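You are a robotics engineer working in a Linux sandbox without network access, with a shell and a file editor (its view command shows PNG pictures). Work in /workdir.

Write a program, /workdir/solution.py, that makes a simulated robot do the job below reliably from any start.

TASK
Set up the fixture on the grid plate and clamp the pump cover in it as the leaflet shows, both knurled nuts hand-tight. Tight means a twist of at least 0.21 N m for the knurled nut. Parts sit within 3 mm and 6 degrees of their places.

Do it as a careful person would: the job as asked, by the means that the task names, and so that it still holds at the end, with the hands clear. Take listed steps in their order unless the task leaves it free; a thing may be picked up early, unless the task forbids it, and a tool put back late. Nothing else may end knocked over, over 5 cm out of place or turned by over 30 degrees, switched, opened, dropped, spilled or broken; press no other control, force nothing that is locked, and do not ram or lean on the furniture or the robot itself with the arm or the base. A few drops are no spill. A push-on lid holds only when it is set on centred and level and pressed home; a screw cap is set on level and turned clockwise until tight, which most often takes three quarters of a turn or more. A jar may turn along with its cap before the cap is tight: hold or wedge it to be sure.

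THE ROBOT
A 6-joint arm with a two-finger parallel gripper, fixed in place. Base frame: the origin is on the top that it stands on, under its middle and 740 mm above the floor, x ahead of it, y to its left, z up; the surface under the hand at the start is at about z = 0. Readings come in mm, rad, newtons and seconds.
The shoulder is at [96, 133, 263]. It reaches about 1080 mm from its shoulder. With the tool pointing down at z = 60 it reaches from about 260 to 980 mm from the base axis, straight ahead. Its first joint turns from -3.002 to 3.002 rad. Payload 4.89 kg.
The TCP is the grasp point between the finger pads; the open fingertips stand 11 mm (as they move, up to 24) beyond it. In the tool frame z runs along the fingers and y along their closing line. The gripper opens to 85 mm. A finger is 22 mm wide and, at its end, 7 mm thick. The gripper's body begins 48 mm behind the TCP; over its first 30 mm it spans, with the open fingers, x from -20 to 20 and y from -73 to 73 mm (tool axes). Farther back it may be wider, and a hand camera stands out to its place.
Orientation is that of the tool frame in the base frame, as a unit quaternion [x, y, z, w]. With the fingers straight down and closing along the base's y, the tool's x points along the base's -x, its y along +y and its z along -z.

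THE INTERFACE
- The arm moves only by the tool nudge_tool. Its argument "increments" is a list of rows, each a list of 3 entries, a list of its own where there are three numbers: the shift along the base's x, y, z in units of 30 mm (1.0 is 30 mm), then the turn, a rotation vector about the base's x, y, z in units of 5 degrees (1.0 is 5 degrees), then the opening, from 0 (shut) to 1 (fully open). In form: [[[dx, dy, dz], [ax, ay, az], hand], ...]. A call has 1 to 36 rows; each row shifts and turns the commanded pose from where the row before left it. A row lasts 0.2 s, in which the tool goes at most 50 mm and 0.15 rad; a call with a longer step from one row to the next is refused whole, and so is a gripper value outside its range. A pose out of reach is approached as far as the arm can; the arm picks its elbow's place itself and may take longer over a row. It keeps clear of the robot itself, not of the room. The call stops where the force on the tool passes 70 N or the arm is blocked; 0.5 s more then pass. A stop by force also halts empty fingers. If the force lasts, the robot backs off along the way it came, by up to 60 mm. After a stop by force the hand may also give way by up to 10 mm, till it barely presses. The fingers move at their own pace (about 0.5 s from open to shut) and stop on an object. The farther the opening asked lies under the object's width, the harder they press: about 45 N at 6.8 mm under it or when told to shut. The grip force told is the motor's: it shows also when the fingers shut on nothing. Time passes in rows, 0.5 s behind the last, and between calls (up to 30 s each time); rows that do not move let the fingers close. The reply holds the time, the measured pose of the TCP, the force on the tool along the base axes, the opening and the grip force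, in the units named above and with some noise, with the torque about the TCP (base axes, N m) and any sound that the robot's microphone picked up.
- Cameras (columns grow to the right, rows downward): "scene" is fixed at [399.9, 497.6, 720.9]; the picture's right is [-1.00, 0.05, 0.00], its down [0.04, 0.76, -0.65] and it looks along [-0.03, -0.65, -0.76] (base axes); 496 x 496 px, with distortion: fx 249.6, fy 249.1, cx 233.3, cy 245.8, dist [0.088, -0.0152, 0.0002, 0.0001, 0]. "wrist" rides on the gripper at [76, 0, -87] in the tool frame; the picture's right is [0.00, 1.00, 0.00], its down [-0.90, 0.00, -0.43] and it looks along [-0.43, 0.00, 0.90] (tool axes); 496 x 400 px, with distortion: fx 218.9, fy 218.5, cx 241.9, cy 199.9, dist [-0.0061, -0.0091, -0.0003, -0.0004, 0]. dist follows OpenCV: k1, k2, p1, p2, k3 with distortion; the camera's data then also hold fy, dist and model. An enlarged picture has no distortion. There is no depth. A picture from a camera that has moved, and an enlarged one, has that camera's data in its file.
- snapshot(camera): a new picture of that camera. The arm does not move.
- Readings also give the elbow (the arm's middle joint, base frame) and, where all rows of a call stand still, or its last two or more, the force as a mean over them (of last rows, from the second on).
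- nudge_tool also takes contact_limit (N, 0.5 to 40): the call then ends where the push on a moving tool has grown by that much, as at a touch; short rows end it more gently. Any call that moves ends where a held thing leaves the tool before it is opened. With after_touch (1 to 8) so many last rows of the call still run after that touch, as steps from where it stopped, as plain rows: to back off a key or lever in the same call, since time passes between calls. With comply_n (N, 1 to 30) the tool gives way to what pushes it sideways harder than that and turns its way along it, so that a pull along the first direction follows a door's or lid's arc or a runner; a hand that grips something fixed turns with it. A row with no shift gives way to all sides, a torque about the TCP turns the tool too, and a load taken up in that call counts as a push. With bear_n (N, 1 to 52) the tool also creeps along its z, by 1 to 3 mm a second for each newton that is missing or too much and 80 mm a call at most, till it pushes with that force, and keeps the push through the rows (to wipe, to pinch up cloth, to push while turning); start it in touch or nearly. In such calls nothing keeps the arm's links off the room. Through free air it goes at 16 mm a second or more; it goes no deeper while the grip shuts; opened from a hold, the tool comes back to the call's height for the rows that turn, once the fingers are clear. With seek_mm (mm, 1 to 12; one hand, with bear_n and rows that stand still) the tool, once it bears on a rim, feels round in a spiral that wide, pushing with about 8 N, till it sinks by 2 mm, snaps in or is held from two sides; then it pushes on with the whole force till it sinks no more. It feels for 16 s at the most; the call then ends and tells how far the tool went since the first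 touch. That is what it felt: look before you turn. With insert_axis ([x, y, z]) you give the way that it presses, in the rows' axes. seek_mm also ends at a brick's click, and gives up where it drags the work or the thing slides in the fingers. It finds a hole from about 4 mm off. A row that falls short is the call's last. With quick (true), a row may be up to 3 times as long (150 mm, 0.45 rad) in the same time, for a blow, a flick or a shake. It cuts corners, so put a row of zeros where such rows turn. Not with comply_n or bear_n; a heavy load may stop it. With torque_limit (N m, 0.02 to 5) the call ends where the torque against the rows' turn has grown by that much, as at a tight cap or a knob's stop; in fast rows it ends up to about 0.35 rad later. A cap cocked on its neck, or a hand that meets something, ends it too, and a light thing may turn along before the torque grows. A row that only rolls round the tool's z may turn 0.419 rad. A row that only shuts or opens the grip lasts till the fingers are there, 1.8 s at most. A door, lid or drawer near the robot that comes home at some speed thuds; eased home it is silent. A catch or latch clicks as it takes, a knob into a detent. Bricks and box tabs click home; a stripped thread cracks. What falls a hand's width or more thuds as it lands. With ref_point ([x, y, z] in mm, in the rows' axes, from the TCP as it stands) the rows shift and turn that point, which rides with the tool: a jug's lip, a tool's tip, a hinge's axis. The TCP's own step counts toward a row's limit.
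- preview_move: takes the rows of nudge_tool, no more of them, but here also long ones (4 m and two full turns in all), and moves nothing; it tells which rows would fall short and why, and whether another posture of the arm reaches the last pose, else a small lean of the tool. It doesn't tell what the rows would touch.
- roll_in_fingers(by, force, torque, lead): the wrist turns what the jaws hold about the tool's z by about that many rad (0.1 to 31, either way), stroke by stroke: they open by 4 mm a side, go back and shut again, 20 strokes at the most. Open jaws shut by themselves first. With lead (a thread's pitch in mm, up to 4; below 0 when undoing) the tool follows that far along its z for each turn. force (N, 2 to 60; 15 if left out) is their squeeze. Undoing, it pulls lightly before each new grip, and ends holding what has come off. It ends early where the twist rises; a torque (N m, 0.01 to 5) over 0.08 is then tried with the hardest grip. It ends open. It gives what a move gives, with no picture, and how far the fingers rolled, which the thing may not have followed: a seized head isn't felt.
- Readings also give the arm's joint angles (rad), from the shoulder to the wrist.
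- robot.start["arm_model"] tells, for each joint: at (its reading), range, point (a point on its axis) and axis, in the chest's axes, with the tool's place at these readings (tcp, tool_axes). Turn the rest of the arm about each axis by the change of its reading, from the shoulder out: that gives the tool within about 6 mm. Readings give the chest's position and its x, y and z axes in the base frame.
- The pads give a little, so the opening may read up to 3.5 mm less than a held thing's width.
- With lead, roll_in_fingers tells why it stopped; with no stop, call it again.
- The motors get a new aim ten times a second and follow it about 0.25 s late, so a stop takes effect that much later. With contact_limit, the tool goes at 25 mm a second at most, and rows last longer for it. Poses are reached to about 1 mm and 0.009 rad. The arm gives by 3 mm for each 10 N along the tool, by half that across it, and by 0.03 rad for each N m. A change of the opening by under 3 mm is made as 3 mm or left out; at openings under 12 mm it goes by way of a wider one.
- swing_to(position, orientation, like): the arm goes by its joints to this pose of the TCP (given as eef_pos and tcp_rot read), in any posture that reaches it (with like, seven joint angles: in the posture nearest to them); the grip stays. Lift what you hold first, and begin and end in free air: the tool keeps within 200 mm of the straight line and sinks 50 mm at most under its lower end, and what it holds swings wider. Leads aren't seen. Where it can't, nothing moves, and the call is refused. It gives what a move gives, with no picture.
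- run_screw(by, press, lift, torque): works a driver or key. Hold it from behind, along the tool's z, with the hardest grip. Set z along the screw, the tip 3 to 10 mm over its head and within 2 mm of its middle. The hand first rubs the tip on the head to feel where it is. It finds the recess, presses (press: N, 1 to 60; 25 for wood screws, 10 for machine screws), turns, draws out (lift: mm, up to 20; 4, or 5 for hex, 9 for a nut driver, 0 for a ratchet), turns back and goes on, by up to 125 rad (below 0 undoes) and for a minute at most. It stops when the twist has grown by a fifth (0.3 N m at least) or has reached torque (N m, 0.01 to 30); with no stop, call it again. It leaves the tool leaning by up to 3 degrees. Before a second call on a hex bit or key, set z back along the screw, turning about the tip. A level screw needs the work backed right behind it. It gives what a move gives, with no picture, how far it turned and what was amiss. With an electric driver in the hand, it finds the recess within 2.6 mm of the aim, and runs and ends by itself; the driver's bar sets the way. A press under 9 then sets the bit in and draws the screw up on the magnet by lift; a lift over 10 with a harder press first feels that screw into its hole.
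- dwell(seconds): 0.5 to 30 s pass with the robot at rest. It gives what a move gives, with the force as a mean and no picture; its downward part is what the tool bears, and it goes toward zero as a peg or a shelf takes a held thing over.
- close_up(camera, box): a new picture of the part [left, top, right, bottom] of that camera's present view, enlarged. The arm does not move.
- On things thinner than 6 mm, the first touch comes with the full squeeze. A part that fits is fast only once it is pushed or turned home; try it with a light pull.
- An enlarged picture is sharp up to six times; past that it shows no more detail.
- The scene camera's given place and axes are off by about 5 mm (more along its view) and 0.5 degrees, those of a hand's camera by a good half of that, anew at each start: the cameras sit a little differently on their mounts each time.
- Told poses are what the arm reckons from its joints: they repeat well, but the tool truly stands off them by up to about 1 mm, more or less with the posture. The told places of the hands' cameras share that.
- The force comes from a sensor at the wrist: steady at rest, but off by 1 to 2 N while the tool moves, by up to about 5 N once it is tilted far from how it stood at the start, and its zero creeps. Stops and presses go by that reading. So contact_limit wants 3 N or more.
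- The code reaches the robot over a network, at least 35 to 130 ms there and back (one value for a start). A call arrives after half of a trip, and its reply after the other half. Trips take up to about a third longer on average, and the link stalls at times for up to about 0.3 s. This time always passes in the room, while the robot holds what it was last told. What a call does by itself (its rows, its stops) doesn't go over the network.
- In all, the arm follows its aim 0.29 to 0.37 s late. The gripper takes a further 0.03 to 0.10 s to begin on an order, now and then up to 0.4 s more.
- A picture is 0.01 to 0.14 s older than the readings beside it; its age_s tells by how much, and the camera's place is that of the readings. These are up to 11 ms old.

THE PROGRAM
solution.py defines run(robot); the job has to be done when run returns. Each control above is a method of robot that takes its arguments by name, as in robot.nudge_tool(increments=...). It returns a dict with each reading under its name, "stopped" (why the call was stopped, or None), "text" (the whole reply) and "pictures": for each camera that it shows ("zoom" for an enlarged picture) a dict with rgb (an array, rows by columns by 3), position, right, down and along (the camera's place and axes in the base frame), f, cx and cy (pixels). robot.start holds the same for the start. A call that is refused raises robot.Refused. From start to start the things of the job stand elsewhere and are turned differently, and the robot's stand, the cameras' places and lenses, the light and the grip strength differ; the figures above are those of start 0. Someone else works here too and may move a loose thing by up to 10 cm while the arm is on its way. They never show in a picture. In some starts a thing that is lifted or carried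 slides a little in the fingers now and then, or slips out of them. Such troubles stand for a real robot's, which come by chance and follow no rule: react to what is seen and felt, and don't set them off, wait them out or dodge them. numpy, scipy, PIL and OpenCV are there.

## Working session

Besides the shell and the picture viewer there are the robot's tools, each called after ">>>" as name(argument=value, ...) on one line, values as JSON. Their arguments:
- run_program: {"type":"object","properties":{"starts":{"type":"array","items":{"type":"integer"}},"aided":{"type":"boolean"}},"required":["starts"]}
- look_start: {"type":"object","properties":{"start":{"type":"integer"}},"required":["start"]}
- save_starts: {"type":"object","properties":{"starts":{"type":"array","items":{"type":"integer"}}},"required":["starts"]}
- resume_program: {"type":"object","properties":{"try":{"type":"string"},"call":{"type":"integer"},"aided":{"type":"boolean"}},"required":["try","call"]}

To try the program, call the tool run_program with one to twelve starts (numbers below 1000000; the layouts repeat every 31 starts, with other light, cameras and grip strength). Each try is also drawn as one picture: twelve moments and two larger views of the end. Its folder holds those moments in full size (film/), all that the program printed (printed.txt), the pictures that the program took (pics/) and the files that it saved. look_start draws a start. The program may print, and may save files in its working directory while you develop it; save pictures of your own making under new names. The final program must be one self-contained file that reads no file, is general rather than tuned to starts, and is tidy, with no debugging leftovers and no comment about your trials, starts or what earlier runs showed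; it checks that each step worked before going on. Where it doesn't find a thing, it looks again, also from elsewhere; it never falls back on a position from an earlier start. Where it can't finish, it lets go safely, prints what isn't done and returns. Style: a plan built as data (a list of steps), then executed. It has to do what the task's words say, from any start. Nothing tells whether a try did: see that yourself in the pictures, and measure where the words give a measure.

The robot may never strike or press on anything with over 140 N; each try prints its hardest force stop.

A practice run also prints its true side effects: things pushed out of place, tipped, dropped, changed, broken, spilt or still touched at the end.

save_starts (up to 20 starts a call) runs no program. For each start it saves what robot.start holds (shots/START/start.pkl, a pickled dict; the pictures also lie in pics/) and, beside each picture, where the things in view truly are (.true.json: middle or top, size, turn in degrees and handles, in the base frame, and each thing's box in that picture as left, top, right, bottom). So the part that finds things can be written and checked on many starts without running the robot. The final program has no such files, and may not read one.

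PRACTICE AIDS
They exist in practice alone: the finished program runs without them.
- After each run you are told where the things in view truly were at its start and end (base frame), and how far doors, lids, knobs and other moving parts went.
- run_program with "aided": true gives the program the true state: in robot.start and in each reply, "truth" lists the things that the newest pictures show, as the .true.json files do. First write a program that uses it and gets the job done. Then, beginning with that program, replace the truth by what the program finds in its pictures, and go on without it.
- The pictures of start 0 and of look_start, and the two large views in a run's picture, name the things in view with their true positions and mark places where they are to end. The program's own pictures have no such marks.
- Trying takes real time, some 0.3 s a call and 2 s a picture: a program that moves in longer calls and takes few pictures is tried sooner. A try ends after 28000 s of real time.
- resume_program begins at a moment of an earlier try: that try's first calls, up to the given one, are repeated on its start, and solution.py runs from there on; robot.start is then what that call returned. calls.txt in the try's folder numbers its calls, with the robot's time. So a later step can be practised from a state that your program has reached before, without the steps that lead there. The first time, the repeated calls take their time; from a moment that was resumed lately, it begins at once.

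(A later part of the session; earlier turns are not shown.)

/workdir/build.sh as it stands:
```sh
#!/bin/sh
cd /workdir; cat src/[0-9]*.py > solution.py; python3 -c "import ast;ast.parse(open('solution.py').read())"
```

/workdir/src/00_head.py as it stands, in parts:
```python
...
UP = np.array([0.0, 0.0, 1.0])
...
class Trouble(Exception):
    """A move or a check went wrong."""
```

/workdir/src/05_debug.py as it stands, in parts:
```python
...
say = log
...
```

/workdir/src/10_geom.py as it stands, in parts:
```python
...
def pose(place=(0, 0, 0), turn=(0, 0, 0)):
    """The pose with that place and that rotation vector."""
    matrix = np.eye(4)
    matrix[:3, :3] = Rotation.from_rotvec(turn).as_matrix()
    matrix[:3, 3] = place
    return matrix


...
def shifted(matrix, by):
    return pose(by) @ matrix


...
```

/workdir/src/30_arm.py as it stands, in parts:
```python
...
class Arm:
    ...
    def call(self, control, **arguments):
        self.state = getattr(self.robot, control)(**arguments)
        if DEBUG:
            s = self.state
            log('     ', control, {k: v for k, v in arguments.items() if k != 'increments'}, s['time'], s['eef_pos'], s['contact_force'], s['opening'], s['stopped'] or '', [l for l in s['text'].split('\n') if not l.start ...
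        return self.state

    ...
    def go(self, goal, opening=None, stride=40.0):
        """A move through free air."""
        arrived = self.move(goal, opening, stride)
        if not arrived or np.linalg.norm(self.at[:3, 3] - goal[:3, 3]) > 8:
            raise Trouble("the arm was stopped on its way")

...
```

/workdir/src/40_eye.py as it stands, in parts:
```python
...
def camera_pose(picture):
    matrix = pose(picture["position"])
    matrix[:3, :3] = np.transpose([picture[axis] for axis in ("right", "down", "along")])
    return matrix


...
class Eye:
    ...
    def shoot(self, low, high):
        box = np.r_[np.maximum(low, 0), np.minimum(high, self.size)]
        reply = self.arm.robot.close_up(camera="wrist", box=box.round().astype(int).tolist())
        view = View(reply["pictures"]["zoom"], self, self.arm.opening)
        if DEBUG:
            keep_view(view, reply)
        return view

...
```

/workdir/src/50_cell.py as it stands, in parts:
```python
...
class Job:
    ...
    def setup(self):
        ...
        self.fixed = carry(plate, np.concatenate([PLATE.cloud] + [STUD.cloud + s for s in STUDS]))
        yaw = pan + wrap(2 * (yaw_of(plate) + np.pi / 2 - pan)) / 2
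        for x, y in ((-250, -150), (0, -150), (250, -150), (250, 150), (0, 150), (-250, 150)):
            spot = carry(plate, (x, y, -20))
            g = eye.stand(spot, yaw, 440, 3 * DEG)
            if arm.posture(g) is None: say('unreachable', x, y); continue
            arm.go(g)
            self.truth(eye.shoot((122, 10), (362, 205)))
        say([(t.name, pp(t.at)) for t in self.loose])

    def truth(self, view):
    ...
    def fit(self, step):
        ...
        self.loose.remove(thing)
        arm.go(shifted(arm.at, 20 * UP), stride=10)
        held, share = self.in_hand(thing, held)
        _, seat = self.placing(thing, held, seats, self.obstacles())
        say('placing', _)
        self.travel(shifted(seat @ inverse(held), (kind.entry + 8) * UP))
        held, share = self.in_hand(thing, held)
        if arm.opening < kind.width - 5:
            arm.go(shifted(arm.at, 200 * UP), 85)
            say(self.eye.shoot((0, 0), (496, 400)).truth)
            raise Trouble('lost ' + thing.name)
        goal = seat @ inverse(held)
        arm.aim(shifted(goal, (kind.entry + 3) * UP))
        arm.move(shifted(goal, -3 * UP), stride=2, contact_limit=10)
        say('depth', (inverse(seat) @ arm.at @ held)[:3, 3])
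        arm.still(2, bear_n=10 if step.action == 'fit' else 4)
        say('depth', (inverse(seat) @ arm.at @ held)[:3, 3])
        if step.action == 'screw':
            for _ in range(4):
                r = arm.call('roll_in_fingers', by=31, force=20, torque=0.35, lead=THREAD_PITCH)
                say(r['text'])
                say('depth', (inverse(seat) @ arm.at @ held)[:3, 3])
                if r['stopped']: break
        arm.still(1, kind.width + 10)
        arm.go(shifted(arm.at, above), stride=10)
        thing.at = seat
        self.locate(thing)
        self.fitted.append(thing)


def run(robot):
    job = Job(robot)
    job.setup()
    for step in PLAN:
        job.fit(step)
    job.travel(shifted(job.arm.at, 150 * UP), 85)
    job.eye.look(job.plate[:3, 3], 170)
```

View /workdir/dev/m.png

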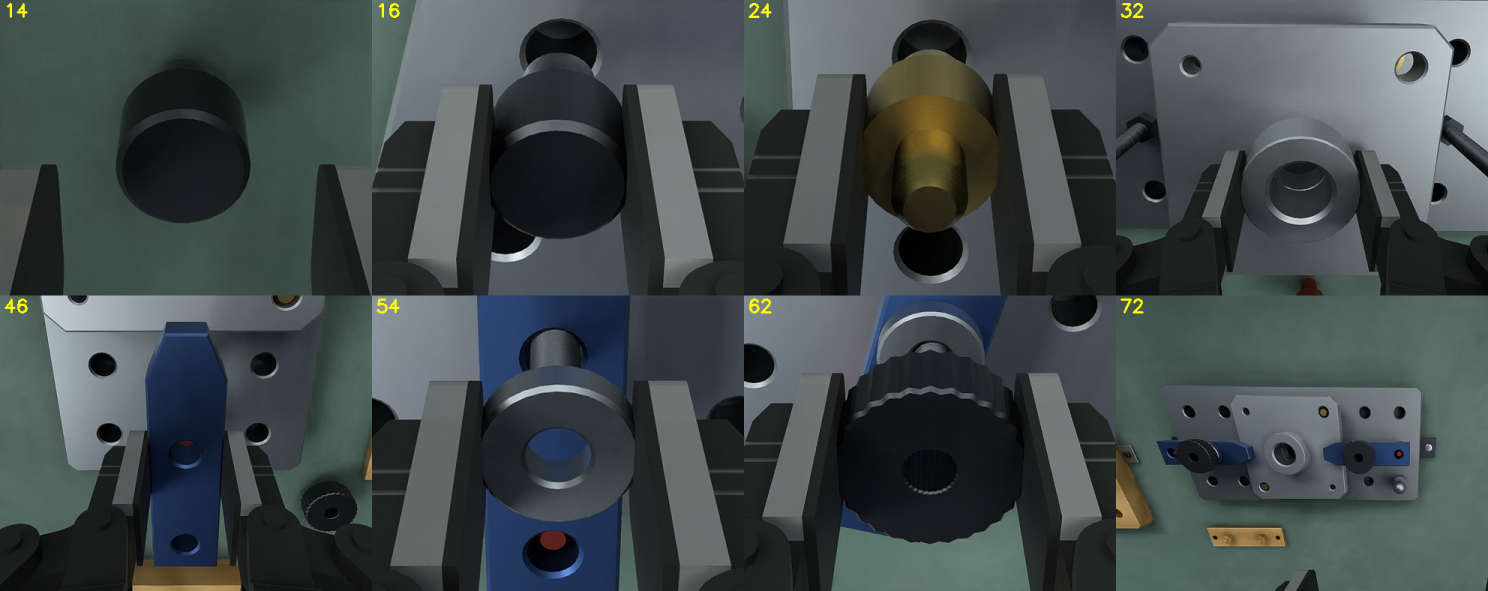

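```bash
cd /workdir/src; python3 - <<'E'
s=open('40_eye.py').read()
s=s.replace('''    matrix = pose(picture["position"])
    matrix[:3, :3] = np.transpose([picture[axis] for axis in ("right", "down", "along")])
    return matrix
''','''    axes = np.transpose([picture[axis] for axis in ("right", "down", "along")])
    return pose(picture["position"], Rotation.from_matrix(axes).as_rotvec())
''')
open('40_eye.py','w').write(s)
s=open('50_cell.py').read()
s=s.replace("        say([(t.name","        self.truth(namedtuple('V','truth')(arm.robot.start['truth']))\n        say([(t.name")
s=s.replace('''            arm.go(shifted(arm.at, 200 * UP), 85)
            say(self.eye.shoot((0, 0), (496, 400)).truth)
            raise Trouble('lost ' + thing.name)
''','''            arm.go(shifted(arm.at, 250 * UP), 85)
            view = self.eye.shoot((0, 0), (496, 400))
            say('LOST', view.index, [t for t in view.truth if t['name'] == thing.name])
            return
''')
s=s.replace("for _ in range(4):\n                r = arm.call('roll_in_fingers', by=31","for _ in range(1):\n                r = arm.call('roll_in_fingers', by=4").replace("                say(r['text'])\n","")
s=s.replace("        job.fit(step)\n","        try: job.fit(step)\n        except Exception as e: say('FAILED', repr(e)); job.arm.go(shifted(job.arm.at, 100 * UP), 85)\n")
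open('50_cell.py','w').write(s)
E
../build.sh
```

```text
(no output)
```

>>> run_program(starts=[1,2,3,4,5,6,7], aided=true)

```text
start 1: the program ran to its end; ended at 461 s after 343 calls; force stops 0; side effects: none; picture: runs/010_start1/film.png
truly, at the start (base frame, mm): rest pad middle [552.0, -580.0, 14.0], turned -74.0 degrees; rest pad middle [269.0, -590.0, 14.0], turned -72.0 degrees; locating pin middle [507.0, -615.0, 20.0], turned -93.0 degrees; locating pin middle [384.0, -837.0, 20.0], turned 143.0 degrees; heel post middle [530.0, -744.0, 26.0], turned -99.0 degrees; heel post middle [427.0, -388.0, 26.0], turned -10.0 degrees; datum ball middle [617.0, -525.0, 25.0], turned 42.0 degrees; pump cover middle [285.0, -129.0, 17.0], turned 97.0 degrees; clamp strap middle [635.0, -355.0, 6.0], turned -23.0 degrees; thick washer middle [480.0, -535.0, 17.0], turned 90.0 degrees; clamp strap middle [518.0, -111.0, 6.0], turned -2.0 degrees; thick washer middle [480.0, -485.0, 17.0], turned 90.0 degrees; knurled nut middle [480.0, -414.0, 9.0], turned 9.0 degrees; knurled nut middle [471.0, -284.0, 9.0], turned 42.0 degrees; leaflet middle [95.0, -442.0, 133.0], turned 77.0 degrees
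truly, at the end (base frame, mm): locating pin middle [310.0, -360.0, 28.0], turned -105.0 degrees; locating pin middle [390.0, -440.0, 28.0], turned 166.0 degrees; heel post middle [350.0, -280.0, 34.0], turned -89.0 degrees; datum ball middle [390.0, -280.0, 33.0], turned 98.0 degrees; pump cover middle [350.0, -400.0, 53.0], turned 90.0 degrees; clamp strap middle [350.0, -487.0, 56.0], turned -90.0 degrees; clamp strap middle [349.0, -314.0, 56.0], turned 90.0 degrees; thick washer middle [350.0, -479.0, 65.0], turned 58.0 degrees; knurled nut middle [350.0, -480.0, 84.0], turned 130.0 degrees; knurled nut middle [350.0, -320.0, 84.0], turned 149.0 degrees; leaflet middle [95.0, -442.0, 133.0], turned 77.0 degrees

start 2: the program ran to its end; ended at 821 s after 780 calls; force stops 0; side effects: none; picture: runs/010_start2/film.png
truly, at the start (base frame, mm): rest pad middle [782.0, -282.0, 14.0], turned 7.0 degrees; rest pad middle [688.0, -433.0, 14.0], turned 131.0 degrees; locating pin middle [1001.0, -308.0, 20.0], turned 135.0 degrees; locating pin middle [883.0, -453.0, 20.0], turned -163.0 degrees; heel post middle [557.0, -353.0, 26.0], turned 123.0 degrees; heel post middle [671.0, -543.0, 26.0], turned 145.0 degrees; datum ball middle [678.0, -488.0, 25.0], turned 110.0 degrees; pump cover middle [252.0, -67.0, 17.0], turned 130.0 degrees; clamp strap middle [741.0, -52.0, 6.0], turned -87.0 degrees; thick washer middle [788.0, -180.0, 17.0], turned 135.0 degrees; clamp strap middle [568.0, 47.0, 6.0], turned 42.0 degrees; knurled nut middle [413.0, -131.0, 9.0], turned -147.0 degrees; knurled nut middle [519.0, -274.0, 9.0], turned 79.0 degrees; leaflet middle [389.0, -412.0, 133.0], turned 136.0 degrees
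truly, at the end (base frame, mm): rest pad middle [601.0, -119.0, 36.0], turned -60.0 degrees; heel post middle [686.0, -261.0, 34.0], turned 146.0 degrees; heel post middle [517.0, -92.0, 34.0], turned 136.0 degrees; datum ball middle [545.0, -63.0, 33.0], turned 31.0 degrees; pump cover middle [581.0, -180.0, 58.0], turned 136.0 degrees; clamp strap middle [662.0, -238.0, 61.0], turned -40.0 degrees; clamp strap middle [541.0, -116.0, 61.0], turned 132.0 degrees; thick washer middle [658.0, -234.0, 71.0], turned 33.0 degrees; knurled nut middle [544.0, -120.0, 84.0], turned 30.0 degrees; knurled nut middle [658.0, -233.0, 84.0], turned -150.0 degrees; leaflet middle [389.0, -412.0, 133.0], turned 136.0 degrees

start 3: the program ran to its end; ended at 482 s after 338 calls; force stops 0; side effects: none; picture: runs/010_start3/film.png
truly, at the start (base frame, mm): rest pad middle [754.0, -247.0, 14.0], turned -153.0 degrees; rest pad middle [464.0, -203.0, 14.0], turned 124.0 degrees; locating pin middle [546.0, -255.0, 20.0], turned 87.0 degrees; locating pin middle [822.0, -420.0, 20.0], turned -103.0 degrees; heel post middle [813.0, -34.0, 26.0], turned -31.0 degrees; heel post middle [483.0, -304.0, 26.0], turned 126.0 degrees; datum ball middle [790.0, -222.0, 25.0], turned -52.0 degrees; pump cover middle [310.0, -7.0, 17.0], turned 127.0 degrees; clamp strap middle [420.0, 158.0, 6.0], turned -130.0 degrees; thick washer middle [753.0, -145.0, 17.0], turned 135.0 degrees; clamp strap middle [529.0, 130.0, 6.0], turned -135.0 degrees; thick washer middle [718.0, -110.0, 17.0], turned 135.0 degrees; knurled nut middle [590.0, -27.0, 9.0], turned 43.0 degrees; knurled nut middle [650.0, 64.0, 9.0], turned -41.0 degrees
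truly, at the end (base frame, mm): locating pin middle [509.0, -141.0, 28.0], turned 29.0 degrees; locating pin middle [622.0, -142.0, 28.0], turned -90.0 degrees; heel post middle [481.0, -57.0, 34.0], turned -45.0 degrees; heel post middle [650.0, -227.0, 34.0], turned 136.0 degrees; datum ball middle [509.0, -28.0, 33.0], turned 15.0 degrees; pump cover middle [565.0, -141.0, 53.0], turned 135.0 degrees; clamp strap middle [505.0, -81.0, 56.0], turned 135.0 degrees; thick washer middle [508.0, -85.0, 65.0], turned 120.0 degrees; clamp strap middle [627.0, -203.0, 56.0], turned -45.0 degrees; thick washer middle [622.0, -197.0, 65.0], turned 102.0 degrees; knurled nut middle [622.0, -198.0, 84.0], turned 101.0 degrees; knurled nut middle [509.0, -85.0, 84.0], turned 65.0 degrees; leaflet middle [360.0, -376.0, 133.0], turned 139.0 degrees

start 4: the program did not end by itself; ended at 16973 s after 3120 calls; force stops 2, the hardest at 70 N; side effects: none; picture: runs/010_start4/film.png
truly, at the start (base frame, mm): rest pad middle [577.0, -218.0, 14.0], turned 76.0 degrees; rest pad middle [849.0, -173.0, 14.0], turned -56.0 degrees; locating pin middle [631.0, -320.0, 20.0], turned 73.0 degrees; locating pin middle [958.0, -142.0, 20.0], turned -101.0 degrees; heel post middle [957.0, -332.0, 26.0], turned -111.0 degrees; heel post middle [565.0, -442.0, 26.0], turned -78.0 degrees; datum ball middle [875.0, -135.0, 25.0], turned -59.0 degrees; pump cover middle [303.0, 105.0, 17.0], turned -124.0 degrees; clamp strap middle [538.0, 149.0, 6.0], turned -21.0 degrees; thick washer middle [790.0, -110.0, 17.0], turned 129.0 degrees; clamp strap middle [670.0, -13.0, 6.0], turned 159.0 degrees; thick washer middle [753.0, -74.0, 17.0], turned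 135.0 degrees; knurled nut middle [724.0, 61.0, 9.0], turned -157.0 degrees; knurled nut middle [499.0, -183.0, 9.0], turned 81.0 degrees; leaflet middle [334.0, -245.0, 133.0], turned 134.0 degrees
truly, at the end (base frame, mm): rest pad middle [576.0, -217.0, 14.0], turned 77.0 degrees; rest pad middle [211.0, 33.0, 10.0], turned 6.0 degrees; locating pin middle [545.0, -106.0, 28.0], turned 167.0 degrees; locating pin middle [958.0, -142.0, 20.0], turned -101.0 degrees; heel post middle [957.0, -332.0, 26.0], turned -111.0 degrees; heel post middle [553.0, -420.0, 10.0], turned -134.0 degrees; datum ball middle [875.0, -135.0, 25.0], turned -59.0 degrees; pump cover middle [542.0, -394.0, 33.0], turned 175.0 degrees; clamp strap middle [538.0, 149.0, 6.0], turned -21.0 degrees; clamp strap middle [670.0, -13.0, 6.0], turned 159.0 degrees; knurled nut middle [724.0, 61.0, 9.0], turned -157.0 degrees; knurled nut middle [499.0, -183.0, 9.0], turned 81.0 degrees; leaflet middle [334.0, -245.0, 133.0], turned 134.0 degrees

start 5: the program ran to its end; ended at 458 s after 332 calls; force stops 0; side effects: none; picture: runs/010_start5/film.png
truly, at the start (base frame, mm): rest pad middle [533.0, -221.0, 14.0], turned 22.0 degrees; rest pad middle [806.0, -15.0, 14.0], turned 6.0 degrees; locating pin middle [667.0, 92.0, 20.0], turned 13.0 degrees; locating pin middle [657.0, -298.0, 20.0], turned 139.0 degrees; heel post middle [821.0, -200.0, 26.0], turned 173.0 degrees; heel post middle [789.0, -243.0, 26.0], turned 34.0 degrees; pump cover middle [343.0, 84.0, 17.0], turned 43.0 degrees; clamp strap middle [448.0, 110.0, 6.0], turned 134.0 degrees; thick washer middle [788.0, -110.0, 17.0], turned 135.0 degrees; clamp strap middle [524.0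, 162.0, 6.0], turned -4.0 degrees; thick washer middle [752.0, -73.0, 17.0], turned 127.0 degrees; knurled nut middle [710.0, 149.0, 9.0], turned -57.0 degrees; knurled nut middle [867.0, -62.0, 9.0], turned -139.0 degrees
truly, at the end (base frame, mm): rest pad middle [601.0, -163.0, 22.0], turned 34.0 degrees; rest pad middle [603.0, -50.0, 29.0], turned -70.0 degrees; locating pin middle [664.0, 6.0, 10.0], turned 125.0 degrees; locating pin middle [491.0, -178.0, 10.0], turned 153.0 degrees; heel post middle [516.0, -21.0, 34.0], turned 179.0 degrees; datum ball middle [545.0, 7.0, 33.0], turned 59.0 degrees; pump cover middle [542.0, -293.0, 17.0], turned -71.0 degrees; clamp strap middle [662.0, -167.0, 52.0], turned -44.0 degrees; clamp strap middle [541.0, -45.0, 52.0], turned 134.0 degrees; thick washer middle [700.0, -58.0, 10.0], turned 138.0 degrees; knurled nut middle [544.0, -50.0, 84.0], turned 7.0 degrees; knurled nut middle [658.0, -163.0, 84.0], turned -30.0 degrees; leaflet middle [299.0, -237.0, 133.0], turned 126.0 degrees

start 6: the program ran to its end; ended at 438 s after 321 calls; force stops 0; side effects: none; picture: runs/010_start6/film.png
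truly, at the start (base frame, mm): rest pad middle [606.0, 63.0, 14.0], turned -82.0 degrees; rest pad middle [712.0, -360.0, 14.0], turned -60.0 degrees; locating pin middle [596.0, -292.0, 20.0], turned 125.0 degrees; locating pin middle [678.0, -295.0, 20.0], turned -34.0 degrees; heel post middle [645.0, -14.0, 26.0], turned 62.0 degrees; heel post middle [866.0, -124.0, 26.0], turned -155.0 degrees; datum ball middle [757.0, 64.0, 25.0], turned 49.0 degrees; pump cover middle [341.0, 49.0, 17.0], turned 51.0 degrees; clamp strap middle [590.0, 141.0, 6.0], turned -149.0 degrees; clamp strap middle [415.0, -80.0, 6.0], turned 81.0 degrees; knurled nut middle [873.0, -48.0, 9.0], turned -115.0 degrees; knurled nut middle [667.0, 114.0, 9.0], turned 15.0 degrees
truly, at the end (base frame, mm): locating pin middle [545.0, -106.0, 28.0], turned 150.0 degrees; locating pin middle [658.0, -106.0, 28.0], turned -30.0 degrees; heel post middle [516.0, -21.0, 34.0], turned -150.0 degrees; datum ball middle [544.0, 7.0, 33.0], turned 105.0 degrees; pump cover middle [601.0, -106.0, 53.0], turned 135.0 degrees; clamp strap middle [541.0, -45.0, 56.0], turned 135.0 degrees; thick washer middle [544.0, -49.0, 65.0], turned 102.0 degrees; clamp strap middle [662.0, -166.0, 56.0], turned -45.0 degrees; thick washer middle [657.0, -162.0, 65.0], turned 102.0 degrees; knurled nut middle [658.0, -163.0, 84.0], turned -6.0 degrees; knurled nut middle [676.0, 96.0, 15.0], turned 24.0 degrees; leaflet middle [381.0, -292.0, 133.0], turned 131.0 degrees

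start 7: the program ran to its end; ended at 9736 s after 10125 calls; force stops 0; side effects: none; picture: runs/010_start7/film.png
truly, at the start (base frame, mm): rest pad middle [840.0, -254.0, 14.0], turned 22.0 degrees; rest pad middle [875.0, -125.0, 14.0], turned 64.0 degrees; locating pin middle [759.0, -450.0, 20.0], turned 97.0 degrees; locating pin middle [645.0, -299.0, 20.0], turned 43.0 degrees; heel post middle [701.0, -358.0, 26.0], turned 164.0 degrees; heel post middle [688.0, -12.0, 26.0], turned 154.0 degrees; datum ball middle [918.0, -468.0, 25.0], turned 66.0 degrees; pump cover middle [390.0, 59.0, 17.0], turned 62.0 degrees; clamp strap middle [625.0, 81.0, 6.0], turned -49.0 degrees; clamp strap middle [502.0, 178.0, 6.0], turned 85.0 degrees; knurled nut middle [855.0, 48.0, 9.0], turned -57.0 degrees; knurled nut middle [848.0, -182.0, 9.0], turned 52.0 degrees; leaflet middle [393.0, -316.0, 133.0], turned 146.0 degrees
truly, at the end (base frame, mm): rest pad middle [798.0, -197.0, 10.0], turned 36.0 degrees; rest pad middle [875.0, -125.0, 14.0], turned 64.0 degrees; locating pin middle [693.0, -142.0, 28.0], turned 180.0 degrees; locating pin middle [580.0, -141.0, 28.0], turned 45.0 degrees; heel post middle [551.0, -57.0, 34.0], turned 151.0 degrees; datum ball middle [525.0, 48.0, 9.0], turned 94.0 degrees; pump cover middle [637.0, -142.0, 53.0], turned 135.0 degrees; clamp strap middle [697.0, -202.0, 56.0], turned -45.0 degrees; clamp strap middle [576.0, -81.0, 56.0], turned 137.0 degrees; thick washer middle [693.0, -198.0, 65.0], turned 99.0 degrees; knurled nut middle [580.0, -85.0, 84.0], turned 50.0 degrees; knurled nut middle [693.0, -198.0, 84.0], turned 173.0 degrees; leaflet middle [393.0, -316.0, 133.0],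 turned 146.0 degrees
```

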